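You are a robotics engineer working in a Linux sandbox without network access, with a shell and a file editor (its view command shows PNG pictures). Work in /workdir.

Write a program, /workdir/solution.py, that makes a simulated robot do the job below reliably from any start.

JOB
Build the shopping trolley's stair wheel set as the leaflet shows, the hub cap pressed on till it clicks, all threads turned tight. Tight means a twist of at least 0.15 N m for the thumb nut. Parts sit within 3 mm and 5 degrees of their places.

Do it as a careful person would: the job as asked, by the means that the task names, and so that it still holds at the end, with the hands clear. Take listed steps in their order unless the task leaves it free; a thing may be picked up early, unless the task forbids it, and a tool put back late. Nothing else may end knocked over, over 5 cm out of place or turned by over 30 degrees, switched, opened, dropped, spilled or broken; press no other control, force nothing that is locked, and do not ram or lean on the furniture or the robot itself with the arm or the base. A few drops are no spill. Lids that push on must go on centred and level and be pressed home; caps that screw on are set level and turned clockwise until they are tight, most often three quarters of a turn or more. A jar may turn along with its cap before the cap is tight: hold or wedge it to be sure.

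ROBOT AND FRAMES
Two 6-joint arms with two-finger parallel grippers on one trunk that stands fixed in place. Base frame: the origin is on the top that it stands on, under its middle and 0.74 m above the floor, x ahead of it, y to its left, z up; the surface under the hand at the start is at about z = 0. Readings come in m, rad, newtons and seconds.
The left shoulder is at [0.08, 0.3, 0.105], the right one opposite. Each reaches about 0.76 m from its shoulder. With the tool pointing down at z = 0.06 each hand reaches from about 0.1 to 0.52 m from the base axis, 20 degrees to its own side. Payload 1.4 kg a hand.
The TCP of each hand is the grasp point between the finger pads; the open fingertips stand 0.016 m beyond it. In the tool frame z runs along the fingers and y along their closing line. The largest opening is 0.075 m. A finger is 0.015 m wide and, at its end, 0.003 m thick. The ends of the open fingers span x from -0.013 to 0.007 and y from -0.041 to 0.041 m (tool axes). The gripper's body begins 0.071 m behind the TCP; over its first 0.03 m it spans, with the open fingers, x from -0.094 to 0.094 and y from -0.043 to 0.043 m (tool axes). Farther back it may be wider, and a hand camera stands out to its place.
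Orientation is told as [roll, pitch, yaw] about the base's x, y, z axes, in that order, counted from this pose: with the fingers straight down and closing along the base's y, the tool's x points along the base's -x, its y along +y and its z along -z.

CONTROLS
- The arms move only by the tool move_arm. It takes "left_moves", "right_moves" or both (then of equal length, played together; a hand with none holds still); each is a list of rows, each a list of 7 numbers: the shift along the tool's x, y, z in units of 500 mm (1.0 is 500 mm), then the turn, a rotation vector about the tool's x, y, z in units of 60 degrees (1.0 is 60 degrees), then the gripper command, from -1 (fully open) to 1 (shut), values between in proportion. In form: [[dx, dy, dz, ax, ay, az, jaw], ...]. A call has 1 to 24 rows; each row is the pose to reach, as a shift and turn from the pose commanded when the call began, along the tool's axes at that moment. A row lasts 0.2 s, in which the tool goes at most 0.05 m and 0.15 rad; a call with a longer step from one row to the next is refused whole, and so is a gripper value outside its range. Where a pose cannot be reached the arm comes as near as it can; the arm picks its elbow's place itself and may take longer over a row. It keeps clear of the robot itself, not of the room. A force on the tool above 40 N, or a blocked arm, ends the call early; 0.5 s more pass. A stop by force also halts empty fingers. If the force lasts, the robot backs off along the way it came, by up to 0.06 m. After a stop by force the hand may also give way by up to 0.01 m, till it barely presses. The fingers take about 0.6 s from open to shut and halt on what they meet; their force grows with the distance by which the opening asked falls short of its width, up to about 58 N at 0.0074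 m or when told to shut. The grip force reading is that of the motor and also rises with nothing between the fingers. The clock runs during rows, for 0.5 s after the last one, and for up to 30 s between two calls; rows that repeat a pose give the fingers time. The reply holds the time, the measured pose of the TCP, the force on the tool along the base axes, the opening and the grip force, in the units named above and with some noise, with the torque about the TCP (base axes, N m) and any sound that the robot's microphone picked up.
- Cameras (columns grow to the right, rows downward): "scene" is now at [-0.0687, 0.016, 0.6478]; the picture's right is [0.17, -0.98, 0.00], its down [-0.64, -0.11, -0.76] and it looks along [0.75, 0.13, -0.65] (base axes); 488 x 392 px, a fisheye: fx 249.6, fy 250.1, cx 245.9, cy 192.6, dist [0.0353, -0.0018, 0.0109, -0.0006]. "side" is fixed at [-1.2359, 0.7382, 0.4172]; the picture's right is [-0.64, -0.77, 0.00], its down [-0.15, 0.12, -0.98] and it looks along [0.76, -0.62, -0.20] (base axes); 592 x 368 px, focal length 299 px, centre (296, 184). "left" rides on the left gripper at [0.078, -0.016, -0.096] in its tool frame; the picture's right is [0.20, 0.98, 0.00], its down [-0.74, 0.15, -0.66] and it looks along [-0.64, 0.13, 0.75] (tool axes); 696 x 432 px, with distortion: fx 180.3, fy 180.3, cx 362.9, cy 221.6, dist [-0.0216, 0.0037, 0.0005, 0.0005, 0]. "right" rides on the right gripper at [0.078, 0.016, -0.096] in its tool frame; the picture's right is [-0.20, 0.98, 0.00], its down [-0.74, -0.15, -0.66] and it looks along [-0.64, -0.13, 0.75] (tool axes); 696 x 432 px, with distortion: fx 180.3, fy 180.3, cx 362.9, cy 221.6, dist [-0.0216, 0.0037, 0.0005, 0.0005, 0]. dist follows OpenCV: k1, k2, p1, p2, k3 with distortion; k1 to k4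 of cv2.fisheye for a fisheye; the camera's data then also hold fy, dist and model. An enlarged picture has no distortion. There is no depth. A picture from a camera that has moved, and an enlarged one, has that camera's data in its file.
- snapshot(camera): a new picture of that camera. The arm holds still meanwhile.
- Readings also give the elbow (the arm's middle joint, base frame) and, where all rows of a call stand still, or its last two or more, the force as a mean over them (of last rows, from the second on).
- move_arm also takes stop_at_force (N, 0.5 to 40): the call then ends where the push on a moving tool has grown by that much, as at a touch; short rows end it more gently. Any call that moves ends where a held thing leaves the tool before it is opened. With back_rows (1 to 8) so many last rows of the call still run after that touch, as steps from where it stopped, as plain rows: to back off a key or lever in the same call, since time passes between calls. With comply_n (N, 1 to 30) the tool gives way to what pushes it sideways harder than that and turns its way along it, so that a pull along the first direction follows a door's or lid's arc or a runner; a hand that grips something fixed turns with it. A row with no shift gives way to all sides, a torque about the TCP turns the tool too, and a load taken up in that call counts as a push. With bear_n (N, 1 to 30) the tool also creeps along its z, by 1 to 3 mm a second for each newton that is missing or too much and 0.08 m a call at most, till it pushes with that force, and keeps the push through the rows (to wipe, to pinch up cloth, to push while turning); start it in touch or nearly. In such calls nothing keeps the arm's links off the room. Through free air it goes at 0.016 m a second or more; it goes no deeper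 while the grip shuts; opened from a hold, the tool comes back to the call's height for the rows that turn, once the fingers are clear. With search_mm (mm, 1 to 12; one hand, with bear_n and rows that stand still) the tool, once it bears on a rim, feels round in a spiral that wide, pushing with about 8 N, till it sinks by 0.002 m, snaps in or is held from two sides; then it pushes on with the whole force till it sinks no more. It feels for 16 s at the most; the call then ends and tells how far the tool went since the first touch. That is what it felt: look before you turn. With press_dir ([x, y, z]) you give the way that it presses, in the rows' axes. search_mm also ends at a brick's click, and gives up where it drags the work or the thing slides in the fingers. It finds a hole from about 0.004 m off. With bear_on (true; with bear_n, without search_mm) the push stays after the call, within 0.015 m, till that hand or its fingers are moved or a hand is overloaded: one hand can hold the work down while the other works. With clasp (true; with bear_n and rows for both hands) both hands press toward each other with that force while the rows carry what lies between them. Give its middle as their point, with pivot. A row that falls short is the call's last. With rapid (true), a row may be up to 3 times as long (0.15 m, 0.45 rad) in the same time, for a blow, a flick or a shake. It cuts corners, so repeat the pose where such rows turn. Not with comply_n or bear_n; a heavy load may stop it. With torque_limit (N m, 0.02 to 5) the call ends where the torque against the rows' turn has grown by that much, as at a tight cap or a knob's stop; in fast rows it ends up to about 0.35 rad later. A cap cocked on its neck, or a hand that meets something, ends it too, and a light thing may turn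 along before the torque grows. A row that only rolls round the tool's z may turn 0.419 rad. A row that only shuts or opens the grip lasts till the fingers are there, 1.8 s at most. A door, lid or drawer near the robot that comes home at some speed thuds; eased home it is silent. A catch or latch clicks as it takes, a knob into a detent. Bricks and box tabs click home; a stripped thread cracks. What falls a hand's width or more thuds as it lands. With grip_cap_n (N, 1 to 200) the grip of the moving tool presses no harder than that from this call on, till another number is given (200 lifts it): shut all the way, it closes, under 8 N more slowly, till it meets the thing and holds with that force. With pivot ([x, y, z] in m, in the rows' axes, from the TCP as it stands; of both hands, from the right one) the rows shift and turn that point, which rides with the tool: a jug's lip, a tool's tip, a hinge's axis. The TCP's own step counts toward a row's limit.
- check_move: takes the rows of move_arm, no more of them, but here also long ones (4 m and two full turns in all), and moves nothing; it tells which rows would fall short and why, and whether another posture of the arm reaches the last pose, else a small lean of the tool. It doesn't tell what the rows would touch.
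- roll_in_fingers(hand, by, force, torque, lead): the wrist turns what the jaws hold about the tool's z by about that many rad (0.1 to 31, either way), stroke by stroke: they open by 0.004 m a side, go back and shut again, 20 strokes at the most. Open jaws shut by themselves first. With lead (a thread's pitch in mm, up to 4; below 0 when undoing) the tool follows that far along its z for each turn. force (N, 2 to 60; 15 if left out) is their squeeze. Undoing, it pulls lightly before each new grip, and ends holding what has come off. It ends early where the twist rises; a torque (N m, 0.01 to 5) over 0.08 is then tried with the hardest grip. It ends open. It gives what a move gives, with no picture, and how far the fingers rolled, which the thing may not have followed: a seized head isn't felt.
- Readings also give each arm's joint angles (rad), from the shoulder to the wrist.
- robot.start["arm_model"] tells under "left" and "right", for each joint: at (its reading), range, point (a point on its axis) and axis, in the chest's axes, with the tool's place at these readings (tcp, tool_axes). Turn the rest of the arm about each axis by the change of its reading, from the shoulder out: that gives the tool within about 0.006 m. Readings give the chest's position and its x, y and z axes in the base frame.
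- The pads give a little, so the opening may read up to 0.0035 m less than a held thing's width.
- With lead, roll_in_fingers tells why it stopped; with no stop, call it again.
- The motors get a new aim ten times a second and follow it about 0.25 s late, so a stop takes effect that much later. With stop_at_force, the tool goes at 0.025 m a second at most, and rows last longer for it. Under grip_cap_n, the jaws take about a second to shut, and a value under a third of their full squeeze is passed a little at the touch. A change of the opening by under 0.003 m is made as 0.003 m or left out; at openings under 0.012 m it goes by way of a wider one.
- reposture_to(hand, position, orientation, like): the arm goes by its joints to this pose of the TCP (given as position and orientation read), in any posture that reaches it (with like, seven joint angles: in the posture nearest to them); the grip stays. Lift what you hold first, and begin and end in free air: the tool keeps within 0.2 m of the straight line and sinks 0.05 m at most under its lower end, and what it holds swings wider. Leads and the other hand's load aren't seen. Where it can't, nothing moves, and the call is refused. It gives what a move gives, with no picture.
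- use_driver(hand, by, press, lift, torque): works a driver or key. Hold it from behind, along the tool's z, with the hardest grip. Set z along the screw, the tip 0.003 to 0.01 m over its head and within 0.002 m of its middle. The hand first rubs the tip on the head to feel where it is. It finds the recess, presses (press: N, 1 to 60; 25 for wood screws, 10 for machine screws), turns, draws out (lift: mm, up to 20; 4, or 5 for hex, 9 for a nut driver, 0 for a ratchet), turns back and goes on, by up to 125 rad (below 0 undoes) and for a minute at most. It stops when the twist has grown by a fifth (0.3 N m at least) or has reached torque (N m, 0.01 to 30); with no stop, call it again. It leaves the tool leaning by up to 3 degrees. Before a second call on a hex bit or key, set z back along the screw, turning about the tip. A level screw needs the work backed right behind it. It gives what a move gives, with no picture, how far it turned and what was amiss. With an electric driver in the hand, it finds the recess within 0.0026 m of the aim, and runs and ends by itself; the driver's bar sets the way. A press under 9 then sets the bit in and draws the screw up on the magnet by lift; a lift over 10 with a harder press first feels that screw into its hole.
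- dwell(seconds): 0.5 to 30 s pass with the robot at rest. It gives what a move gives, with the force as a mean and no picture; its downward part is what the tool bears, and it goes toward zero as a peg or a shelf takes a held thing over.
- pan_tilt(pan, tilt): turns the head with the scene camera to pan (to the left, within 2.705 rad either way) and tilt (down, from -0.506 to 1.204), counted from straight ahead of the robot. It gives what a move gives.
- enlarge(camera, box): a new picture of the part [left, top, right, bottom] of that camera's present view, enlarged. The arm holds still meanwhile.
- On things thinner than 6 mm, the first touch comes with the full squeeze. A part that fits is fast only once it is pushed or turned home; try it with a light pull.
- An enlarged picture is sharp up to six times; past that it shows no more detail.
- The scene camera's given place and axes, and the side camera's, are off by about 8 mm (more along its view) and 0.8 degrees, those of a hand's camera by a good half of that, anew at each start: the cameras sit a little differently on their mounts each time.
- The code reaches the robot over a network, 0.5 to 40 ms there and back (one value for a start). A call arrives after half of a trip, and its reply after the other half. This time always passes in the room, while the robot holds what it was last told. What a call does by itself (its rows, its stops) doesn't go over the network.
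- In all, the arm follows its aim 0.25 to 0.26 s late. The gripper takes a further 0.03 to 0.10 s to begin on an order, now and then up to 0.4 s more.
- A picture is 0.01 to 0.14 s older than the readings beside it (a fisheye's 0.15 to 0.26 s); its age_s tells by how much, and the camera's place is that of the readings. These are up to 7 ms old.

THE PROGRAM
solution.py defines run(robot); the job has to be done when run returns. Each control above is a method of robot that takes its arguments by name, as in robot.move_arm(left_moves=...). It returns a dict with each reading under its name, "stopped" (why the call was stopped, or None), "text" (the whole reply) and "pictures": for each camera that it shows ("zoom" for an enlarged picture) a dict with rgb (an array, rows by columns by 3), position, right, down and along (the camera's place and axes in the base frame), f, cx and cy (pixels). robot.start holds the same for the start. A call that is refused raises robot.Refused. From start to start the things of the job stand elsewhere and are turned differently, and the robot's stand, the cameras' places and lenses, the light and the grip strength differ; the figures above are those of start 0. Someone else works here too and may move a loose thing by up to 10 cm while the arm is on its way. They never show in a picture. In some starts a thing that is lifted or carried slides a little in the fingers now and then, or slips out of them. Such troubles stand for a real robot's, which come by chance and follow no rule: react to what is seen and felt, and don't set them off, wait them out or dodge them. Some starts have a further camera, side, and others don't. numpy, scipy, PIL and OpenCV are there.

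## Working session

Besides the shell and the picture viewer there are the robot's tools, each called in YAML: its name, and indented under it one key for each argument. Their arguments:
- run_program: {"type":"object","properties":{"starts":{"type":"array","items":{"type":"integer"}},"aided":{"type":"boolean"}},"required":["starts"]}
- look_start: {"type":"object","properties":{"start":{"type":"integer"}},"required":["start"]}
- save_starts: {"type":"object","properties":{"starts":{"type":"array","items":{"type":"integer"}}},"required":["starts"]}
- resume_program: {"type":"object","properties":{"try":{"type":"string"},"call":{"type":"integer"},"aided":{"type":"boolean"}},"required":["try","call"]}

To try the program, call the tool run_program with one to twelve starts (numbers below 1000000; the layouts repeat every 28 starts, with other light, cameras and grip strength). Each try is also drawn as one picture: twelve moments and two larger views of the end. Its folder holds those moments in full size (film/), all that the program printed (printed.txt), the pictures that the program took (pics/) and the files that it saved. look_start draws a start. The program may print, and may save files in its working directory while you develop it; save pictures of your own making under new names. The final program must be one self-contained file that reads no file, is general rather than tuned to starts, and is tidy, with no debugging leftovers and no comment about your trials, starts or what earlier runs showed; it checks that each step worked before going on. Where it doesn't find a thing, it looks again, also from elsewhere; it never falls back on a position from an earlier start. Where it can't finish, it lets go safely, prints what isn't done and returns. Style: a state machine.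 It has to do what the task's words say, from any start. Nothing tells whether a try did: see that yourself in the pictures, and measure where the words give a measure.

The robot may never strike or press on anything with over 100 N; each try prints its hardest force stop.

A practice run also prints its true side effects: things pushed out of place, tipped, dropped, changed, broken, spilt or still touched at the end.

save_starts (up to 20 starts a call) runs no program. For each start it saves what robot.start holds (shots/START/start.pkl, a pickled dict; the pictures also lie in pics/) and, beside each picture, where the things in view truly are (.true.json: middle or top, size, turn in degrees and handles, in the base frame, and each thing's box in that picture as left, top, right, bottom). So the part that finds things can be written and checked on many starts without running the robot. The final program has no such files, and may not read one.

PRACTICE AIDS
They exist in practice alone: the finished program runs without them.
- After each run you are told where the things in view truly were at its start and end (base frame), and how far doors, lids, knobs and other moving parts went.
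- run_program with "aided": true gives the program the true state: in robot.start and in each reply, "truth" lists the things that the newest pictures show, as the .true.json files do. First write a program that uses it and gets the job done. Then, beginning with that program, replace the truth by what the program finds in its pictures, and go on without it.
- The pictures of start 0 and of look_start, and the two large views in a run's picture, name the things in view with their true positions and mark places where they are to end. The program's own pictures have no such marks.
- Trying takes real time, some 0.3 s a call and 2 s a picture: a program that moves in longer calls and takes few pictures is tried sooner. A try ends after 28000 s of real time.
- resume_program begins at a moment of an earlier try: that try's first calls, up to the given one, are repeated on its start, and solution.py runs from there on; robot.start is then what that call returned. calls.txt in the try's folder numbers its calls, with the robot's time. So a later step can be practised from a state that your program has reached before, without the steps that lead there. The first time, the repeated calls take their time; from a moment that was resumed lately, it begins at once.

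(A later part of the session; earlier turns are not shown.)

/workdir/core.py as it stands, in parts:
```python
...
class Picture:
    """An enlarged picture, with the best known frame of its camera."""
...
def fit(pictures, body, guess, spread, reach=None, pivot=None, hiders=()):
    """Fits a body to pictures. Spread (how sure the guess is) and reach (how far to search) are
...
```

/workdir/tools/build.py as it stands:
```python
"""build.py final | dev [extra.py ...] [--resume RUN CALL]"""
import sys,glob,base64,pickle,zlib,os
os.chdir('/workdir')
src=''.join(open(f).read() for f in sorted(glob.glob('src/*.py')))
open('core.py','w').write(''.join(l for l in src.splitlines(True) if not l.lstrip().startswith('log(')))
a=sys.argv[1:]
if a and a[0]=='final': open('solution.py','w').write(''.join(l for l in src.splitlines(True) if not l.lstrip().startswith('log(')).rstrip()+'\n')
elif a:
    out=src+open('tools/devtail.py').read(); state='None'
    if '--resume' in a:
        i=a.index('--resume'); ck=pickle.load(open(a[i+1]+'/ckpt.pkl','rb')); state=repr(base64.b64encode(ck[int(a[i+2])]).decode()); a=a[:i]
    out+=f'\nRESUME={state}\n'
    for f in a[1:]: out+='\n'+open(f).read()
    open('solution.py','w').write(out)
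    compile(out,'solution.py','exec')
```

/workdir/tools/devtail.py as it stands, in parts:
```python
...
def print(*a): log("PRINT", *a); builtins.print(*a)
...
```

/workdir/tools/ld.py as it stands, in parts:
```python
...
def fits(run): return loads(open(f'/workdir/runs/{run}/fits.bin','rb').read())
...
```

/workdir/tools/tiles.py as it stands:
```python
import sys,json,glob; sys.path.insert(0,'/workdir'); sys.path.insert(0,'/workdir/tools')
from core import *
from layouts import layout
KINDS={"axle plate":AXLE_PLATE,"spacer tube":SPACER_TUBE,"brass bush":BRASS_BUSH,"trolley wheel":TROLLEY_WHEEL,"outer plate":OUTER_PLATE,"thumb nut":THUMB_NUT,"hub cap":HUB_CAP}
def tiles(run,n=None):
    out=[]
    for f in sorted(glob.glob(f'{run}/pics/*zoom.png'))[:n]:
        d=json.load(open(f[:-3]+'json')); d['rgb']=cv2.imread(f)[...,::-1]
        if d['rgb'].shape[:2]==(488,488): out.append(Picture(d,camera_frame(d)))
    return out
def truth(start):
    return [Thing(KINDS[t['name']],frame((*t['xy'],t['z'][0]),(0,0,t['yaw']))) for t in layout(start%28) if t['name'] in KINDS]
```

run_program:
  starts: [86,105,83,84,85,92,96,98,102,103,104,107]
  aided: true

```text
start 86: the program ran to its end; ended at 1304 s after 1144 calls; force stops 0; side effects: none; picture: runs/029_start86/film.png
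truly, at the start (base frame, m): axle plate middle [0.308, 0.09, 0.032], turned -76.0 degrees; spacer tube middle [0.258, -0.225, 0.033], turned -148.0 degrees; brass bush middle [0.177, -0.098, 0.033], turned -148.0 degrees; trolley wheel middle [0.174, 0.236, 0.02], turned -155.0 degrees; brass bush middle [0.203, -0.139, 0.033], turned -148.0 degrees; trolley wheel middle [0.183, 0.403, 0.02], turned -159.0 degrees; brass bush middle [0.229, -0.179, 0.033], turned -148.0 degrees; trolley wheel middle [0.312, 0.375, 0.02], turned 165.0 degrees; outer plate middle [0.371, -0.086, 0.01], turned -87.0 degrees; thumb nut middle [0.319, 0.269, 0.009], turned 148.0 degrees; thumb nut middle [0.304, 0.219, 0.009], turned 165.0 degrees; thumb nut middle [0.376, 0.27, 0.009], turned 176.0 degrees; hub cap middle [0.346, -0.218, 0.008], turned -168.0 degrees; flan mould middle [0.35, -0.37, 0.025], turned 180.0 degrees; carrying knob middle [0.43, -0.42, 0.011], turned -180.0 degrees; flan mould middle [0.26, -0.37, 0.025], turned 180.0 degrees
truly, at the end (base frame, m): axle plate middle [0.299, 0.059, 0.032], turned 144.0 degrees; spacer tube middle [0.308, 0.072, 0.028], turned 93.0 degrees; trolley wheel middle [0.274, 0.023, 0.028], turned 21.0 degrees; trolley wheel middle [0.368, 0.064, 0.027], turned -40.0 degrees; trolley wheel middle [0.284, 0.126, 0.027], turned -44.0 degrees; outer plate middle [0.299, 0.059, 0.058], turned 144.0 degrees; thumb nut middle [0.368, 0.065, 0.064], turned 72.0 degrees; thumb nut middle [0.273, 0.022, 0.064], turned 115.0 degrees; thumb nut middle [0.283, 0.126, 0.064], turned 94.0 degrees; hub cap middle [0.308, 0.071, 0.065], turned -149.0 degrees; leaflet middle [0.592, 0.076, 0.133], turned -79.0 degrees; flan mould middle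 [0.35, -0.37, 0.025], turned 180.0 degrees; flan mould middle [0.26, -0.37, 0.025], turned 180.0 degrees; flan mould middle [0.35, -0.46, 0.025], turned 180.0 degrees; carrying knob middle [0.43, -0.42, 0.011], turned -180.0 degrees; flan mould middle [0.26, -0.46, 0.025], turned 180.0 degrees

start 105: the program ran to its end; ended at 1258 s after 1105 calls; force stops 0; side effects: none; picture: runs/029_start105/film.png
truly, at the start (base frame, m): axle plate middle [0.23, 0.189, 0.032], turned -69.0 degrees; spacer tube middle [0.11, -0.098, 0.033], turned 146.0 degrees; brass bush middle [0.193, 0.027, 0.033], turned 146.0 degrees; trolley wheel middle [0.242, 0.374, 0.02], turned -163.0 degrees; brass bush middle [0.167, -0.013, 0.033], turned 146.0 degrees; trolley wheel middle [0.242, 0.507, 0.02], turned 170.0 degrees; brass bush middle [0.14, -0.053, 0.033], turned 146.0 degrees; trolley wheel middle [0.357, 0.497, 0.02], turned 166.0 degrees; outer plate middle [0.403, 0.016, 0.01], turned -81.0 degrees; thumb nut middle [0.444, 0.258, 0.009], turned 163.0 degrees; thumb nut middle [0.321, 0.359, 0.009], turned 176.0 degrees; thumb nut middle [0.395, 0.275, 0.009], turned -165.0 degrees; hub cap middle [0.433, -0.119, 0.008], turned 145.0 degrees; flan mould middle [0.35, -0.27, 0.025], turned 180.0 degrees; carrying knob middle [0.43, -0.32, 0.011], turned -180.0 degrees; flan mould middle [0.35, -0.36, 0.025], turned 180.0 degrees
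truly, at the end (base frame, m): axle plate middle [0.23, 0.163, 0.032], turned 139.0 degrees; spacer tube middle [0.24, 0.175, 0.028], turned 85.0 degrees; trolley wheel middle [0.2, 0.129, 0.027], turned 38.0 degrees; trolley wheel middle [0.299, 0.163, 0.027], turned 16.0 degrees; trolley wheel middle [0.221, 0.233, 0.027], turned -25.0 degrees; outer plate middle [0.23, 0.163, 0.058], turned 139.0 degrees; thumb nut middle [0.221, 0.232, 0.064], turned 108.0 degrees; thumb nut middle [0.201, 0.13, 0.064], turned 128.0 degrees; thumb nut middle [0.299, 0.163, 0.064], turned 172.0 degrees; hub cap middle [0.24, 0.174, 0.065], turned 176.0 degrees; leaflet middle [0.613, 0.302, 0.133], turned -86.0 degrees; flan mould middle [0.35, -0.27, 0.025], turned 180.0 degrees; flan mould middle [0.35, -0.36, 0.025], turned 180.0 degrees; flan mould middle [0.26, -0.27, 0.025], turned 180.0 degrees; centre post middle [0.42, -0.405, 0.04], turned 180.0 degrees; flan mould middle [0.26, -0.36, 0.025], turned 180.0 degrees

start 83: the program ran to its end; ended at 1204 s after 1031 calls; force stops 0; side effects: none; picture: runs/029_start83/film.png
truly, at the start (base frame, m): axle plate middle [0.24, 0.31, 0.032], turned -68.0 degrees; spacer tube middle [0.18, 0.006, 0.033], turned 173.0 degrees; brass bush middle [0.198, 0.155, 0.033], turned 173.0 degrees; trolley wheel middle [0.199, 0.473, 0.02], turned -160.0 degrees; brass bush middle [0.192, 0.107, 0.033], turned 173.0 degrees; trolley wheel middle [0.241, 0.615, 0.02], turned 155.0 degrees; brass bush middle [0.186, 0.06, 0.033], turned 173.0 degrees; trolley wheel middle [0.381, 0.594, 0.02], turned -150.0 degrees; outer plate middle [0.331, 0.127, 0.01], turned -67.0 degrees; thumb nut middle [0.303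, 0.5, 0.009], turned -152.0 degrees; thumb nut middle [0.412, 0.383, 0.009], turned -164.0 degrees; thumb nut middle [0.44, 0.318, 0.009], turned -176.0 degrees; hub cap middle [0.294, -0.008, 0.008], turned -155.0 degrees; centre post middle [0.42, -0.305, 0.04], turned 180.0 degrees; flan mould middle [0.35, -0.26, 0.025], turned 180.0 degrees; carrying knob middle [0.43, -0.22, 0.011], turned -180.0 degrees
truly, at the end (base frame, m): axle plate middle [0.254, 0.292, 0.032], turned 152.0 degrees; spacer tube middle [0.261, 0.305, 0.028], turned 126.0 degrees; trolley wheel middle [0.233, 0.253, 0.027], turned 27.0 degrees; trolley wheel middle [0.322, 0.308, 0.028], turned -11.0 degrees; trolley wheel middle [0.23, 0.357, 0.027], turned 5.0 degrees; outer plate middle [0.254, 0.292, 0.058], turned 151.0 degrees; thumb nut middle [0.233, 0.253, 0.064], turned 146.0 degrees; thumb nut middle [0.322, 0.307, 0.064], turned 175.0 degrees; thumb nut middle [0.23, 0.357, 0.064], turned 147.0 degrees; hub cap middle [0.262, 0.305, 0.065], turned -100.0 degrees; leaflet middle [0.595, 0.273, 0.133], turned -88.0 degrees; centre post middle [0.42, -0.305, 0.04], turned 180.0 degrees; flan mould middle [0.35, -0.26, 0.025], turned 180.0 degrees; flan mould middle [0.26, -0.26, 0.025], turned 180.0 degrees; flan mould middle [0.35, -0.17, 0.025], turned 180.0 degrees; carrying knob middle [0.43, -0.22, 0.011], turned -180.0 degrees
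In 'approach': the wheel is no longer where it was.

start 84: the program ran to its end; ended at 1196 s after 1035 calls; force stops 0; side effects: none; picture: runs/029_start84/film.png
truly, at the start (base frame, m): axle plate middle [0.265, 0.342, 0.032], turned -99.0 degrees; spacer tube middle [0.121, 0.052, 0.033], turned 166.0 degrees; brass bush middle [0.157, 0.197, 0.033], turned 166.0 degrees; trolley wheel middle [0.134, 0.43, 0.02], turned 164.0 degrees; brass bush middle [0.145, 0.151, 0.033], turned 166.0 degrees; trolley wheel middle [0.229, 0.543, 0.02], turned 179.0 degrees; brass bush middle [0.134, 0.104, 0.033], turned 166.0 degrees; trolley wheel middle [0.454, 0.572, 0.02], turned -164.0 degrees; outer plate middle [0.349, 0.152, 0.01], turned -88.0 degrees; thumb nut middle [0.409, 0.379, 0.009], turned -166.0 degrees; thumb nut middle [0.368, 0.426, 0.009], turned -178.0 degrees; thumb nut middle [0.328, 0.475, 0.009], turned 157.0 degrees; hub cap middle [0.335, 0.037, 0.008], turned -156.0 degrees; centre post middle [0.42, -0.305, 0.04], turned 180.0 degrees; flan mould middle [0.35, -0.26, 0.025], turned 180.0 degrees; carrying knob middle [0.43, -0.22, 0.011], turned -180.0 degrees
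truly, at the end (base frame, m): axle plate middle [0.254, 0.327, 0.032], turned 158.0 degrees; spacer tube middle [0.259, 0.341, 0.028], turned 136.0 degrees; brass bush middle [0.319, 0.349, 0.028], turned 104.0 degrees; trolley wheel middle [0.318, 0.35, 0.027], turned -2.0 degrees; brass bush middle [0.222, 0.388, 0.028], turned 108.0 degrees; trolley wheel middle [0.222, 0.388, 0.027], turned 18.0 degrees; brass bush middle [0.237, 0.285, 0.028], turned 125.0 degrees; trolley wheel middle [0.236, 0.284, 0.029], turned 52.0 degrees; outer plate middle [0.253, 0.327, 0.058], turned 158.0 degrees; thumb nut middle [0.237, 0.285, 0.065], turned -169.0 degrees; thumb nut middle [0.222, 0.388, 0.064], turned 136.0 degrees; thumb nut middle [0.319, 0.349, 0.064], turned 132.0 degrees; hub cap middle [0.259, 0.341, 0.065], turned -103.0 degrees; leaflet middle [0.589, 0.189, 0.133], turned -83.0 degrees; centre post middle [0.42, -0.305, 0.04], turned 180.0 degrees; flan mould middle [0.35, -0.26, 0.025], turned 180.0 degrees

start 85: the program ran to its end; ended at 1394 s after 1220 calls; force stops 0; side effects: none; picture: runs/029_start85/film.png
truly, at the start (base frame, m): axle plate middle [0.242, 0.314, 0.032], turned -98.0 degrees; spacer tube middle [0.13, -0.002, 0.033], turned 162.0 degrees; brass bush middle [0.175, 0.141, 0.033], turned 162.0 degrees; trolley wheel middle [0.164, 0.472, 0.02], turned 146.0 degrees; brass bush middle [0.161, 0.095, 0.033], turned 162.0 degrees; trolley wheel middle [0.277, 0.491, 0.02], turned -177.0 degrees; brass bush middle [0.146, 0.049, 0.033], turned 162.0 degrees; trolley wheel middle [0.291, 0.599, 0.02], turned 167.0 degrees; outer plate middle [0.316, 0.123, 0.01], turned -82.0 degrees; thumb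 nut middle [0.359, 0.464, 0.009], turned 173.0 degrees; thumb nut middle [0.351, 0.328, 0.009], turned -150.0 degrees; thumb nut middle [0.332, 0.419, 0.009], turned -167.0 degrees; hub cap middle [0.475, 0.034, 0.008], turned -172.0 degrees; centre post middle [0.42, -0.305, 0.04], turned 180.0 degrees; flan mould middle [0.35, -0.26, 0.025], turned 180.0 degrees; carrying knob middle [0.43, -0.22, 0.011], turned -180.0 degrees
truly, at the end (base frame, m): axle plate middle [0.369, 0.305, 0.032], turned -91.0 degrees; spacer tube middle [0.354, 0.304, 0.028], turned -122.0 degrees; brass bush middle [0.325, 0.358, 0.028], turned -128.0 degrees; trolley wheel middle [0.326, 0.358, 0.027], turned 104.0 degrees; brass bush middle [0.322, 0.253, 0.028], turned -133.0 degrees; trolley wheel middle [0.322, 0.253, 0.027], turned 146.0 degrees; brass bush middle [0.414, 0.304, 0.028], turned -126.0 degrees; trolley wheel middle [0.413, 0.303, 0.027], turned 116.0 degrees; outer plate middle [0.369, 0.304, 0.058], turned -91.0 degrees; thumb nut middle [0.413, 0.304, 0.064], turned -123.0 degrees; thumb nut middle [0.325, 0.358, 0.064], turned -37.0 degrees; thumb nut middle [0.322, 0.254, 0.07], turned 47.0 degrees; hub cap middle [0.475, 0.034, 0.008], turned -172.0 degrees; leaflet middle [0.608, 0.3, 0.133], turned -96.0 degrees; flan mould middle [0.35, -0.26, 0.025], turned 180.0 degrees; centre post middle [0.42, -0.305, 0.04], turned 180.0 degrees
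In 'tighten': the nut is not in the fingers.
In 'arrange': the axle plate is not to be seen.
In 'wind': stopped in row 10 (left hand): the held thing left the tool; the commanded pose is now the measured one.
In 'wind': stopped in row 10 (left hand): the held thing left the tool; the commanded pose is now the measured one.
In 'wind': stopped in row 9 (left hand): the held thing left the tool; the commanded pose is now the measured one.
In 'wind': stopped in row 9 (left hand): the held thing left the tool; the commanded pose is now the measured one.
In 'wind': stopped in row 9 (left hand): the held thing left the tool; the commanded pose is now the measured one.
Not done: one hub cap is not put on.
Not done: one thumb nut is not tight.
Not done: one thumb nut is not tight.

start 92: the program did not end by itself; ended at 74 s after 38 calls; force stops 0; side effects: none; picture: runs/029_start92/film.png
truly, at the start (base frame, m): axle plate middle [0.229, 0.309, 0.032], turned -111.0 degrees; spacer tube middle [0.197, 0.039, 0.033], turned -164.0 degrees; brass bush middle [0.156, 0.183, 0.033], turned -164.0 degrees; trolley wheel middle [0.263, 0.488, 0.02], turned -178.0 degrees; brass bush middle [0.169, 0.137, 0.033], turned -164.0 degrees; trolley wheel middle [0.219, 0.598, 0.02], turned -160.0 degrees; brass bush middle [0.182, 0.091, 0.033], turned -164.0 degrees; trolley wheel middle [0.406, 0.576, 0.02], turned 179.0 degrees; outer plate middle [0.338, 0.126, 0.01], turned -89.0 degrees; thumb nut middle [0.376, 0.455, 0.009], turned -168.0 degrees; thumb nut middle [0.377, 0.301, 0.009], turned -174.0 degrees; thumb nut middle [0.43, 0.434, 0.009], turned 168.0 degrees; hub cap middle [0.294, 0.009, 0.008], turned 143.0 degrees; centre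 post middle [0.42, -0.305, 0.04], turned 180.0 degrees; flan mould middle [0.35, -0.26, 0.025], turned 180.0 degrees; carrying knob middle [0.43, -0.22, 0.011], turned -180.0 degrees
truly, at the end (base frame, m): axle plate middle [0.229, 0.309, 0.032], turned -111.0 degrees; spacer tube middle [0.197, 0.039, 0.033], turned -164.0 degrees; brass bush middle [0.156, 0.183, 0.033], turned -164.0 degrees; trolley wheel middle [0.263, 0.488, 0.02], turned -178.0 degrees; brass bush middle [0.169, 0.137, 0.033], turned -164.0 degrees; trolley wheel middle [0.219, 0.598, 0.02], turned -160.0 degrees; brass bush middle [0.182, 0.091, 0.033], turned -164.0 degrees; trolley wheel middle [0.406, 0.576, 0.02], turned 179.0 degrees; outer plate middle [0.338, 0.126, 0.01], turned -89.0 degrees; thumb nut middle [0.376, 0.455, 0.009], turned -168.0 degrees; thumb nut middle [0.377, 0.301, 0.009], turned -174.0 degrees; thumb nut middle [0.43, 0.434, 0.009], turned 168.0 degrees; hub cap middle [0.294, 0.009, 0.008], turned 143.0 degrees; peg board middle [0.177, 0.108, 0.012], turned -74.0 degrees; leaflet middle [0.578, 0.374, 0.133], turned -94.0 degrees; centre post middle [0.42, -0.305, 0.04], turned 180.0 degrees

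start 96: the program ran to its end; ended at 1280 s after 1114 calls; force stops 0; side effects: none; picture: runs/029_start96/film.png
truly, at the start (base frame, m): axle plate middle [0.315, 0.29, 0.032], turned -66.0 degrees; spacer tube middle [0.143, 0.006, 0.033], turned 161.0 degrees; brass bush middle [0.192, 0.148, 0.033], turned 161.0 degrees; trolley wheel middle [0.194, 0.455, 0.02], turned 149.0 degrees; brass bush middle [0.176, 0.103, 0.033], turned 161.0 degrees; trolley wheel middle [0.223, 0.59, 0.02], turned 169.0 degrees; brass bush middle [0.161, 0.057, 0.033], turned 161.0 degrees; trolley wheel middle [0.338, 0.557, 0.02], turned -161.0 degrees; outer plate middle [0.365, 0.12, 0.01], turned -90.0 degrees; thumb nut middle [0.31, 0.443, 0.009], turned -175.0 degrees; thumb nut middle [0.377, 0.433, 0.009], turned -178.0 degrees; thumb nut middle [0.42, 0.44, 0.009], turned -180.0 degrees; hub cap middle [0.368, -0.05, 0.008], turned -171.0 degrees; centre post middle [0.42, -0.305, 0.04], turned 180.0 degrees; flan mould middle [0.35, -0.26, 0.025], turned 180.0 degrees; carrying knob middle [0.43, -0.22, 0.011], turned -180.0 degrees
truly, at the end (base frame, m): axle plate middle [0.316, 0.261, 0.032], turned 162.0 degrees; spacer tube middle [0.322, 0.275, 0.028], turned 107.0 degrees; brass bush middle [0.302, 0.218, 0.028], turned 94.0 degrees; trolley wheel middle [0.302, 0.218, 0.027], turned -34.0 degrees; brass bush middle [0.38, 0.287, 0.028], turned 105.0 degrees; trolley wheel middle [0.379, 0.287, 0.028], turned -23.0 degrees; brass bush middle [0.281, 0.32, 0.028], turned 82.0 degrees; trolley wheel middle [0.281, 0.321, 0.027], turned 3.0 degrees; outer plate middle [0.316, 0.261, 0.058], turned 161.0 degrees; thumb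 nut middle [0.302, 0.218, 0.064], turned 130.0 degrees; thumb nut middle [0.38, 0.287, 0.064], turned 139.0 degrees; thumb nut middle [0.281, 0.32, 0.064], turned 114.0 degrees; hub cap middle [0.321, 0.275, 0.065], turned -179.0 degrees; leaflet middle [0.577, 0.388, 0.133], turned -95.0 degrees; centre post middle [0.42, -0.305, 0.04], turned 180.0 degrees; flan mould middle [0.35, -0.26, 0.025], turned 180.0 degrees

start 98: the program ran to its end; ended at 1213 s after 1044 calls; force stops 0; side effects: none; picture: runs/029_start98/film.png
truly, at the start (base frame, m): axle plate middle [0.232, 0.306, 0.032], turned -88.0 degrees; spacer tube middle [0.146, 0.036, 0.033], turned -174.0 degrees; brass bush middle [0.13, 0.185, 0.033], turned -174.0 degrees; trolley wheel middle [0.187, 0.468, 0.02], turned -176.0 degrees; brass bush middle [0.135, 0.137, 0.033], turned -174.0 degrees; trolley wheel middle [0.242, 0.609, 0.02], turned -166.0 degrees; brass bush middle [0.141, 0.09, 0.033], turned -174.0 degrees; trolley wheel middle [0.373, 0.538, 0.02], turned 168.0 degrees; outer plate middle [0.386, 0.146, 0.01], turned -108.0 degrees; thumb nut middle [0.265, 0.421, 0.009], turned 167.0 degrees; thumb nut middle [0.416, 0.381, 0.009], turned -174.0 degrees; thumb nut middle [0.434, 0.319, 0.009], turned 167.0 degrees; hub cap middle [0.232, 0.092, 0.008], turned 148.0 degrees; centre post middle [0.42, -0.305, 0.04], turned 180.0 degrees; flan mould middle [0.35, -0.26, 0.025], turned 180.0 degrees; carrying knob middle [0.43, -0.22, 0.011], turned -180.0 degrees
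truly, at the end (base frame, m): axle plate middle [0.258, 0.284, 0.032], turned 146.0 degrees; spacer tube middle [0.266, 0.296, 0.028], turned 140.0 degrees; brass bush middle [0.233, 0.246, 0.028], turned 99.0 degrees; trolley wheel middle [0.232, 0.246, 0.027], turned 8.0 degrees; brass bush middle [0.326, 0.292, 0.028], turned 156.0 degrees; trolley wheel middle [0.327, 0.292, 0.027], turned 28.0 degrees; brass bush middle [0.24, 0.35, 0.028], turned 113.0 degrees; trolley wheel middle [0.241, 0.35, 0.028], turned -26.0 degrees; outer plate middle [0.259, 0.284, 0.058], turned 146.0 degrees; thumb nut middle [0.233, 0.247, 0.064], turned 110.0 degrees; thumb nut middle [0.327, 0.292, 0.064], turned 162.0 degrees; thumb nut middle [0.241, 0.35, 0.064], turned 121.0 degrees; hub cap middle [0.267, 0.297, 0.065], turned -162.0 degrees; leaflet middle [0.587, 0.216, 0.133], turned -90.0 degrees; centre post middle [0.42, -0.305, 0.04], turned 180.0 degrees; flan mould middle [0.35, -0.26, 0.025], turned 180.0 degrees
In 'bring': stopped in row 6 (left hand): the held thing left the tool; the commanded pose is now the measured one.

start 102: the program ran to its end; ended at 1238 s after 1073 calls; force stops 0; side effects: none; picture: runs/029_start102/film.png
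truly, at the start (base frame, m): axle plate middle [0.234, 0.333, 0.032], turned -83.0 degrees; spacer tube middle [0.207, 0.031, 0.033], turned 179.0 degrees; brass bush middle [0.211, 0.181, 0.033], turned 179.0 degrees; trolley wheel middle [0.264, 0.462, 0.02], turned 179.0 degrees; brass bush middle [0.21, 0.133, 0.033], turned 179.0 degrees; trolley wheel middle [0.216, 0.582, 0.02], turned -179.0 degrees; brass bush middle [0.209, 0.085, 0.033], turned 179.0 degrees; trolley wheel middle [0.365, 0.551, 0.02], turned -164.0 degrees; outer plate middle [0.388, 0.099, 0.01], turned -87.0 degrees; thumb nut middle [0.372, 0.47, 0.009], turned 179.0 degrees; thumb nut middle [0.441, 0.373, 0.009], turned -164.0 degrees; thumb nut middle [0.365, 0.346, 0.009], turned 171.0 degrees; hub cap middle [0.368, -0.038, 0.008], turned 177.0 degrees; centre post middle [0.42, -0.305, 0.04], turned 180.0 degrees; flan mould middle [0.35, -0.26, 0.025], turned 180.0 degrees; carrying knob middle [0.43, -0.22, 0.011], turned -180.0 degrees
truly, at the end (base frame, m): axle plate middle [0.235, 0.327, 0.032], turned 150.0 degrees; spacer tube middle [0.243, 0.341, 0.028], turned 123.0 degrees; brass bush middle [0.213, 0.288, 0.028], turned 99.0 degrees; trolley wheel middle [0.213, 0.288, 0.027], turned 25.0 degrees; brass bush middle [0.303, 0.341, 0.028], turned 126.0 degrees; trolley wheel middle [0.303, 0.341, 0.027], turned 23.0 degrees; brass bush middle [0.212, 0.392, 0.028], turned 118.0 degrees; trolley wheel middle [0.212, 0.392, 0.027], turned 42.0 degrees; outer plate middle [0.236, 0.327, 0.058], turned 150.0 degrees; thumb nut middle [0.212, 0.392, 0.064], turned 112.0 degrees; thumb nut middle [0.303, 0.341, 0.064], turned 168.0 degrees; thumb nut middle [0.213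, 0.288, 0.064], turned 148.0 degrees; hub cap middle [0.243, 0.34, 0.065], turned 168.0 degrees; leaflet middle [0.597, 0.23, 0.133], turned -97.0 degrees; flan mould middle [0.35, -0.26, 0.025], turned 180.0 degrees; centre post middle [0.42, -0.305, 0.04], turned 180.0 degrees
In 'approach': the thumb nut is no longer where it was.

start 103: the program ran to its end; ended at 1180 s after 1001 calls; force stops 0; side effects: none; picture: runs/029_start103/film.png
truly, at the start (base frame, m): axle plate middle [0.32, 0.274, 0.032], turned -87.0 degrees; spacer tube middle [0.172, -0.016, 0.033], turned 168.0 degrees; brass bush middle [0.203, 0.131, 0.033], turned 168.0 degrees; trolley wheel middle [0.144, 0.425, 0.02], turned -154.0 degrees; brass bush middle [0.193, 0.084, 0.033], turned 168.0 degrees; trolley wheel middle [0.239, 0.602, 0.02], turned -173.0 degrees; brass bush middle [0.183, 0.037, 0.033], turned 168.0 degrees; trolley wheel middle [0.364, 0.549, 0.02], turned 152.0 degrees; outer plate middle [0.366, 0.117, 0.01], turned -84.0 degrees; thumb nut middle [0.26, 0.394, 0.009], turned -175.0 degrees; thumb nut middle [0.261, 0.478, 0.009], turned 171.0 degrees; thumb nut middle [0.406, 0.439, 0.009], turned 164.0 degrees; hub cap middle [0.467, 0.011, 0.008], turned -167.0 degrees; centre post middle [0.42, -0.305, 0.04], turned 180.0 degrees; flan mould middle [0.35, -0.26, 0.025], turned 180.0 degrees; carrying knob middle [0.43, -0.22, 0.011], turned -180.0 degrees
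truly, at the end (base frame, m): axle plate middle [0.303, 0.251, 0.032], turned 159.0 degrees; spacer tube middle [0.308, 0.265, 0.028], turned 123.0 degrees; brass bush middle [0.287, 0.209, 0.028], turned 101.0 degrees; trolley wheel middle [0.287, 0.208, 0.027], turned 12.0 degrees; brass bush middle [0.367, 0.275, 0.028], turned 123.0 degrees; trolley wheel middle [0.367, 0.276, 0.029], turned 21.0 degrees; brass bush middle [0.27, 0.312, 0.028], turned 104.0 degrees; trolley wheel middle [0.27, 0.313, 0.027], turned -24.0 degrees; outer plate middle [0.303, 0.251, 0.058], turned 159.0 degrees; thumb nut middle [0.287, 0.209, 0.064], turned 147.0 degrees; thumb nut middle [0.367, 0.275, 0.064], turned 125.0 degrees; thumb nut middle [0.27, 0.312, 0.064], turned 99.0 degrees; hub cap middle [0.308, 0.265, 0.065], turned -139.0 degrees; leaflet middle [0.567, 0.389, 0.133], turned -89.0 degrees; centre post middle [0.42, -0.305, 0.04], turned 180.0 degrees; flan mould middle [0.35, -0.26, 0.025], turned 180.0 degrees

start 104: the program ran to its end; ended at 1226 s after 1058 calls; force stops 0; side effects: none; picture: runs/029_start104/film.png
truly, at the start (base frame, m): axle plate middle [0.296, 0.284, 0.032], turned -96.0 degrees; spacer tube middle [0.183, 0.079, 0.033], turned -161.0 degrees; brass bush middle [0.133, 0.221, 0.033], turned -161.0 degrees; trolley wheel middle [0.19, 0.422, 0.02], turned 160.0 degrees; brass bush middle [0.149, 0.176, 0.033], turned -161.0 degrees; trolley wheel middle [0.254, 0.627, 0.02], turned 152.0 degrees; brass bush middle [0.165, 0.13, 0.033], turned -161.0 degrees; trolley wheel middle [0.48, 0.528, 0.02], turned 166.0 degrees; outer plate middle [0.304, 0.115, 0.01], turned -73.0 degrees; thumb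 nut middle [0.316, 0.394, 0.009], turned -147.0 degrees; thumb nut middle [0.3, 0.449, 0.009], turned 165.0 degrees; thumb nut middle [0.397, 0.498, 0.009], turned -174.0 degrees; hub cap middle [0.31, -0.03, 0.008], turned 178.0 degrees; centre post middle [0.42, -0.305, 0.04], turned 180.0 degrees; flan mould middle [0.35, -0.26, 0.025], turned 180.0 degrees; carrying knob middle [0.43, -0.22, 0.011], turned -180.0 degrees
truly, at the end (base frame, m): axle plate middle [0.286, 0.264, 0.032], turned 158.0 degrees; spacer tube middle [0.292, 0.278, 0.028], turned -170.0 degrees; trolley wheel middle [0.27, 0.222, 0.027], turned 3.0 degrees; trolley wheel middle [0.351, 0.287, 0.027], turned -6.0 degrees; trolley wheel middle [0.254, 0.326, 0.027], turned -78.0 degrees; outer plate middle [0.307, 0.28, 0.058], turned -83.0 degrees; thumb nut middle [0.269, 0.222, 0.064], turned -179.0 degrees; thumb nut middle [0.351, 0.286, 0.064], turned 138.0 degrees; thumb nut middle [0.255, 0.325, 0.064], turned 130.0 degrees; hub cap middle [0.292, 0.278, 0.065], turned -156.0 degrees; leaflet middle [0.594, 0.197, 0.133], turned -92.0 degrees; centre post middle [0.42, -0.305, 0.04], turned 180.0 degrees; flan mould middle [0.35, -0.26, 0.025], turned 180.0 degrees; leaflet middle [0.604, -0.44, 0.133], turned -90.0 degrees; carrying knob middle [0.43, -0.22, 0.011], turned -180.0 degrees; flan mould middle [0.35, -0.17, 0.025], turned 180.0 degrees
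In 'approach': the hub cap is no longer where it was.

start 107: the program ran to its end; ended at 1305 s after 1104 calls; force stops 0; side effects: none; picture: runs/029_start107/film.png
truly, at the start (base frame, m): axle plate middle [0.222, 0.309, 0.032], turned -105.0 degrees; spacer tube middle [0.21, 0.021, 0.033], turned -152.0 degrees; brass bush middle [0.14, 0.154, 0.033], turned -152.0 degrees; trolley wheel middle [0.245, 0.456, 0.02], turned 176.0 degrees; brass bush middle [0.163, 0.111, 0.033], turned -152.0 degrees; trolley wheel middle [0.255, 0.631, 0.02], turned 155.0 degrees; brass bush middle [0.185, 0.069, 0.033], turned -152.0 degrees; trolley wheel middle [0.424, 0.555, 0.02], turned -176.0 degrees; outer plate middle [0.384, 0.118, 0.01], turned -70.0 degrees; thumb nut middle [0.412, 0.366, 0.009], turned 178.0 degrees; thumb nut middle [0.353, 0.374, 0.009], turned 154.0 degrees; thumb nut middle [0.477, 0.37, 0.009], turned -151.0 degrees; hub cap middle [0.33, -0.056, 0.008], turned 172.0 degrees; centre post middle [0.42, -0.305, 0.04], turned 180.0 degrees; flan mould middle [0.35, -0.26, 0.025], turned 180.0 degrees; carrying knob middle [0.43, -0.22, 0.011], turned -180.0 degrees
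truly, at the end (base frame, m): axle plate middle [0.24, 0.305, 0.032], turned 145.0 degrees; spacer tube middle [0.249, 0.318, 0.028], turned 148.0 degrees; trolley wheel middle [0.31, 0.312, 0.027], turned 35.0 degrees; trolley wheel middle [0.223, 0.372, 0.027], turned -33.0 degrees; trolley wheel middle [0.215, 0.268, 0.027], turned -57.0 degrees; outer plate middle [0.241, 0.305, 0.058], turned 145.0 degrees; thumb nut middle [0.223, 0.371, 0.064], turned 130.0 degrees; thumb nut middle [0.309, 0.312, 0.064], turned 137.0 degrees; thumb nut middle [0.215, 0.268, 0.064], turned 180.0 degrees; hub cap middle [0.249, 0.317, 0.065], turned 178.0 degrees; leaflet middle [0.629, 0.237, 0.133], turned -93.0 degrees; flan mould middle [0.35, -0.26, 0.025], turned 180.0 degrees; centre post middle [0.42, -0.305, 0.04], turned 180.0 degrees; flan mould middle [0.35, -0.17, 0.025], turned 180.0 degrees; flan mould middle [0.26, -0.26, 0.025], turned 180.0 degrees; carrying knob middle [0.43, -0.22, 0.011], turned -180.0 degrees
In 'grasp': stopped in row 9 (left hand): the held thing left the tool; the commanded pose is now the measured one.
In 'approach': the outer plate is no longer where it was.
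```

```bash
cd /workdir; cp -r src /tmp/src_029; ls runs/029_start92 | grep -v "^fit"; tail -22 runs/029_start92/dev.txt | sed -E 's/ sd \[.*//; s/  +/ /g' | cut -c1-200; tail -3 runs/029_start92/calls.txt | cut -c1-200; cat runs/029_start92/printed.txt | tail
```

```text
calls.txt
dev.txt
film
film.png
pics
printed.txt
solution.py
[21 51s] move_arm 14 [322.1 120.2 124.9] F [-1.6, 0.9, -1.5] M [-0.02, -0.02, -0.02] w 74.9 0.1 
[22 51s] fit 1 calibrate_mount<calibrate match 0.95 n 98 step [-3.73 -4.86 -3.21 -0.21 -0.15 -0.27]
[23 51s] fit 2 recognise<add_sighting match 1.00 n 283 step [ 0.47 1.5 -4.28 -0.16 -2.43 -0.33]
[23 51s] fit 3 recognise<add_sighting match 1.00 n 283 step [ 0. -0. -0. -0.01 0. -0. ]
[23 51s] calibration 0.10568191699812575 [ 0.66 0.59 0.17 -0.28 1.66 -0.25 0.01 -0.89 0.01]
[25 56s] move_arm 11 [322.4 122.7 127.6] F [0.3, -2.6, -0.6] M [-0.05, 0.0, -0.02] w 74.9 0.0 
[26 56s] fit 4 recognise<add_sighting match 1.00 n 282 step [ 0.55 0.03 -0.34 0.36 -0.1 -0.36]
[26 56s] fit 5 recognise<add_sighting match 1.00 n 282 step [-0. -0. 0. -0. 0. -0.]
[26 56s] calibration 0.4055480886781343 [ 0.75 0.65 0.09 -0.11 2.07 0.38 -0.01 -0.84 0.01]
[28 62s] move_arm 20 [321.9 125.6 127.3] F [-1.1, 0.0, -1.9] M [0.0, -0.04, 0.01] w 74.9 0.1 
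[29 62s] fit 6 recognise<add_sighting match 0.99 n 279 step [0.56 1.06 0.96 0.19 0.01 0.29]
[29 62s] fit 7 recognise<add_sighting match 0.99 n 279 step [ 0. -0. -0. 0. -0. 0.]
[29 62s] calibration 0.6119407830193369 [ 0.63 0.52 0.27 0.01 2.07 1.2 -0.04 -0.84 -0.01]
[31 66s] move_arm 12 [363.4 97.4 111.5] F [2.6, -2.2, 2.1] M [0.04, 0.07, 0.01] w 74.9 0.1 
[32 66s] fit 8 recognise<add_sighting match 0.96 n 178 step [ 1.56 0.18 1.06 -0.05 0.11 0.26]
[32 66s] fit 9 recognise<add_sighting match 0.96 n 178 step [ 0. -0. -0. 0. -0. 0.]
[32 66s] calibration 0.5899275206747132 [ 0.67 0.5 0.5 -0.23 2.21 2.15 -0.12 -0.8 -0.06]
[34 70s] move_arm 10 [297. 140.2 81.6] F [0.9, -0.4, 0.9] M [0.01, 0.03, -0.02] w 74.9 0.0 
[35 70s] fit 10 recognise<add_sighting match 0.97 n 256 step [ 0.73 -0.53 -0.87 0.29 0.33 0.15]
[35 70s] fit 11 recognise<add_sighting match 0.97 n 256 step [-0. 0. 0. 0. 0. 0.]
[35 70s] calibration 0.7513877837978921 [ 0.71 0.71 0.2 -0.24 2.33 1.95 -0.23 -0.68 0.05]
[37 74s] move_arm 12 [237.7 306.8 120.1] F [1.7, -0.5, -0.2] M [-0.02, 0.04, -0.02] w 74.9 0.0 
36 70.6 s check_move
37 73.5 s move_arm
38 73.6 s enlarge
```

```bash
cd /workdir; grep -nE "PRINT|STATE (hold|arrange|unhold|tighten|reach_nut|recover)|HOLD|arrange" runs/029_start85/dev.txt | cut -c1-170 | sed -E 's/  +/ /g'
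```

```text
163:[92 122s] STATE arrange 
166:[94 125s] arrange [ 24. -32.] 1.380886666161315e-07
178:[109 141s] arranged T(9,1,0.1|z0 y-7)
996:[494 493s] STATE reach_nut thumb nut
1110:[575 568s] STATE reach_nut thumb nut
1213:[649 639s] STATE reach_nut thumb nut
1246:[679 672s] STATE arrange 
1249:[681 677s] arrange [8. 0.] 0.10000068267601725
1250:[681 677s] STATE hold 
1277:[697 710s] HOLD 3 [ 0.26 -2.13 2.25 -0.45 -0.07 -0.62] [-0.12 0.51 -3.06]
1279:[698 713s] HOLD 4 [ 0.55 -4.16 2.97 -0.57 0.12 -0.76] [-0.59 -0.05 -5.1 ]
1281:[698 713s] STATE reach_nut thumb nut
1370:[761 800s] STATE tighten thumb nut
1413:[787 833s] STATE reach_nut thumb nut
1503:[851 918s] STATE tighten thumb nut
1587:[911 985s] PRINT In 'tighten': the nut is not in the fingers.
1588:[911 985s] STATE recover thumb nut
1599:[920 1002s] STATE arrange 
1629:[949 1006s] PRINT In 'arrange': the axle plate is not to be seen.
1630:[949 1006s] STATE recover 
1637:[954 1029s] STATE arrange 
1657:[973 1030s] arrange [-40. 8.] 1.8000226823799546
1670:[986 1058s] arranged T(9,-0,0.1|z0 y-7)
1671:[986 1058s] STATE hold 
1697:[1001 1090s] HOLD 3 [-0.76 3.14 0.75 -1.38 -0.02 -0.08] [1.88 1.85 2.01]
1699:[1002 1093s] HOLD 4 [-1.56 1.28 1.17 -1.61 0.07 -0.44] [2.19 0.75 0.29]
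1701:[1002 1093s] STATE reach_nut thumb nut
1713:[1020 1106s] PRINT In 'wind': stopped in row 10 (left hand): the held thing left the tool; the commanded pose is now the measured one.
1714:[1020 1106s] STATE recover thumb nut
1725:[1029 1121s] STATE arrange 
1728:[1031 1124s] arrange [0. 0.] 7.026135384592452e-07
1729:[1031 1124s] STATE hold 
1755:[1046 1156s] HOLD 3 [-0.3 3.36 0.11 -1.6 0.32 -0.21] [1.29 1.75 2.58]
1757:[1047 1158s] HOLD 4 [ 0.22 1.17 0.9 -1.65 0.37 -0.53] [0.48 1.36 0.37]
1759:[1047 1158s] STATE reach_nut thumb nut
1775:[1069 1174s] PRINT In 'wind': stopped in row 10 (left hand): the held thing left the tool; the commanded pose is now the measured one.
1776:[1069 1174s] STATE recover thumb nut
1787:[1078 1190s] STATE arrange 
1790:[1080 1193s] arrange [0. 0.] -1.3694082907071632e-06
1791:[1080 1193s] STATE hold 
1826:[1095 1229s] HOLD 3 [-0.56 2.98 0.06 -1.25 -0.34 0.04] [1.37 1.41 2.31]
1828:[1096 1232s] HOLD 4 [-0.98 0.75 0.78 -1.36 -0.25 -0.23] [1.37 0.49 0.11]
1830:[1096 1232s] STATE reach_nut thumb nut
1845:[1117 1247s] PRINT In 'wind': stopped in row 9 (left hand): the held thing left the tool; the commanded pose is now the measured one.
1846:[1117 1247s] STATE recover thumb nut
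1857:[1126 1263s] STATE arrange 
1860:[1128 1265s] arrange [0. 0.] 6.547659755190369e-06
1861:[1128 1265s] STATE hold 
1887:[1143 1296s] HOLD 3 [-0.96 3.28 0.15 -1.65 0.09 -0.38] [1.84 1.45 2.49]
1889:[1144 1298s] HOLD 4 [-0.85 1.02 1.03 -1.76 0.03 -0.48] [1.42 0.88 0.17]
1891:[1144 1298s] STATE reach_nut thumb nut
1906:[1165 1313s] PRINT In 'wind': stopped in row 9 (left hand): the held thing left the tool; the commanded pose is now the measured one.
1907:[1165 1313s] STATE recover thumb nut
1918:[1174 1329s] STATE arrange 
1921:[1176 1330s] arrange [0. 0.] -3.3088542786332526e-07
1922:[1176 1330s] STATE hold 
1948:[1191 1361s] HOLD 3 [-0.99 2.95 -0.35 -1.01 -0.02 -0.37] [1.58 0.93 2.54]
1950:[1192 1364s] HOLD 4 [-0.8 1.1 0.71 -1.24 -0.09 -0.47] [1.27 0.75 0.43]
1952:[1192 1364s] STATE reach_nut thumb nut
1965:[1211 1377s] PRINT In 'wind': stopped in row 9 (left hand): the held thing left the tool; the commanded pose is now the measured one.
1977:[1220 1394s] PRINT Not done: one hub cap is not put on.
1978:[1220 1394s] PRINT Not done: one thumb nut is not tight.
1979:[1220 1394s] PRINT Not done: one thumb nut is not tight.
```

```bash
cd /workdir; ls -l --time-style=full-iso runs/029_start92 | grep -v fit | cut -c25-; ls -l --time-style=full-iso runs/029_start92/fit* | tail -2| cut -c25-; ls -l --time-style=full-iso runs/029_start92/pics | tail -3| cut -c25-; for d in runs/029_start*; do echo $d $(tail -1 $d/dev.txt | cut -c1-90) $(stat -c %y $d/dev.txt | cut -c12-19); done; free -g; nproc; dmesg 2>/dev/null | tail -3; ls runs/029_start92/pics | tail -2
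```

```text
     706 1970-01-01 00:00:00.000000000 +0000 calls.txt
    5014 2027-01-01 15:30:30.782939058 +0000 dev.txt
    4096 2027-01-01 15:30:44.874939493 +0000 film
 1171402 1970-01-01 00:00:00.000000000 +0000 film.png
    4096 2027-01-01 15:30:32.467964724 +0000 pics
       0 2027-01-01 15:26:39.973624682 +0000 printed.txt
   99046 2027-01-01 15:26:39.657280396 +0000 solution.py
 24277 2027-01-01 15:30:27.378108071 +0000 runs/029_start92/fit010_c35.jpg
 24264 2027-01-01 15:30:27.516188246 +0000 runs/029_start92/fit011_c35.jpg
 377681 1970-01-01 00:00:00.000000000 +0000 042_zoom.png
    197 1970-01-01 00:00:00.000000000 +0000 046_zoom.json
 386965 1970-01-01 00:00:00.000000000 +0000 046_zoom.png
runs/029_start102 [1073 1238s] cpu 117.852349024 real 3382.3514547348022 calls 1073 16:23:19
runs/029_start103 [1001 1180s] cpu 114.241776338 real 3511.3869009017944 calls 1001 16:25:43
runs/029_start104 [1058 1226s] cpu 120.534907298 real 3429.02623462677 calls 1058 16:23:49
runs/029_start105 [1105 1258s] cpu 118.859065801 real 3676.1958808898926 calls 1105 16:27:56
runs/029_start107 [1104 1305s] cpu 130.992750508 real 3539.924821138382 calls 1104 16:26:12
runs/029_start83 [1031 1204s] cpu 114.332521218 real 3460.8722546100616 calls 1031 16:24:37
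runs/029_start84 [1035 1196s] cpu 117.393259015 real 3402.0436305999756 calls 1035 16:23:36
runs/029_start85 [1220 1394s] cpu 194.004465265 real 3686.132568836212 calls 1220 16:28:22
runs/029_start86 [1144 1304s] cpu 128.159172543 real 3746.5578167438507 calls 1144 16:29:05
runs/029_start92 [37 74s] move_arm 12 [237.7 306.8 120.1] F [1.7, -0.5, -0.2] M [-0.02, 0.04, -0.02] w 15:30:30
runs/029_start96 [1114 1280s] cpu 118.596202182 real 3842.9498710632324 calls 1114 16:31:13
runs/029_start98 [1044 1213s] cpu 117.203263055 real 3433.703467130661 calls 1044 16:24:27
               total        used        free      shared  buff/cache   available
Mem:               3           0           3           0           0           3
Swap:              0           0           0
2
046_zoom.json
046_zoom.png
```

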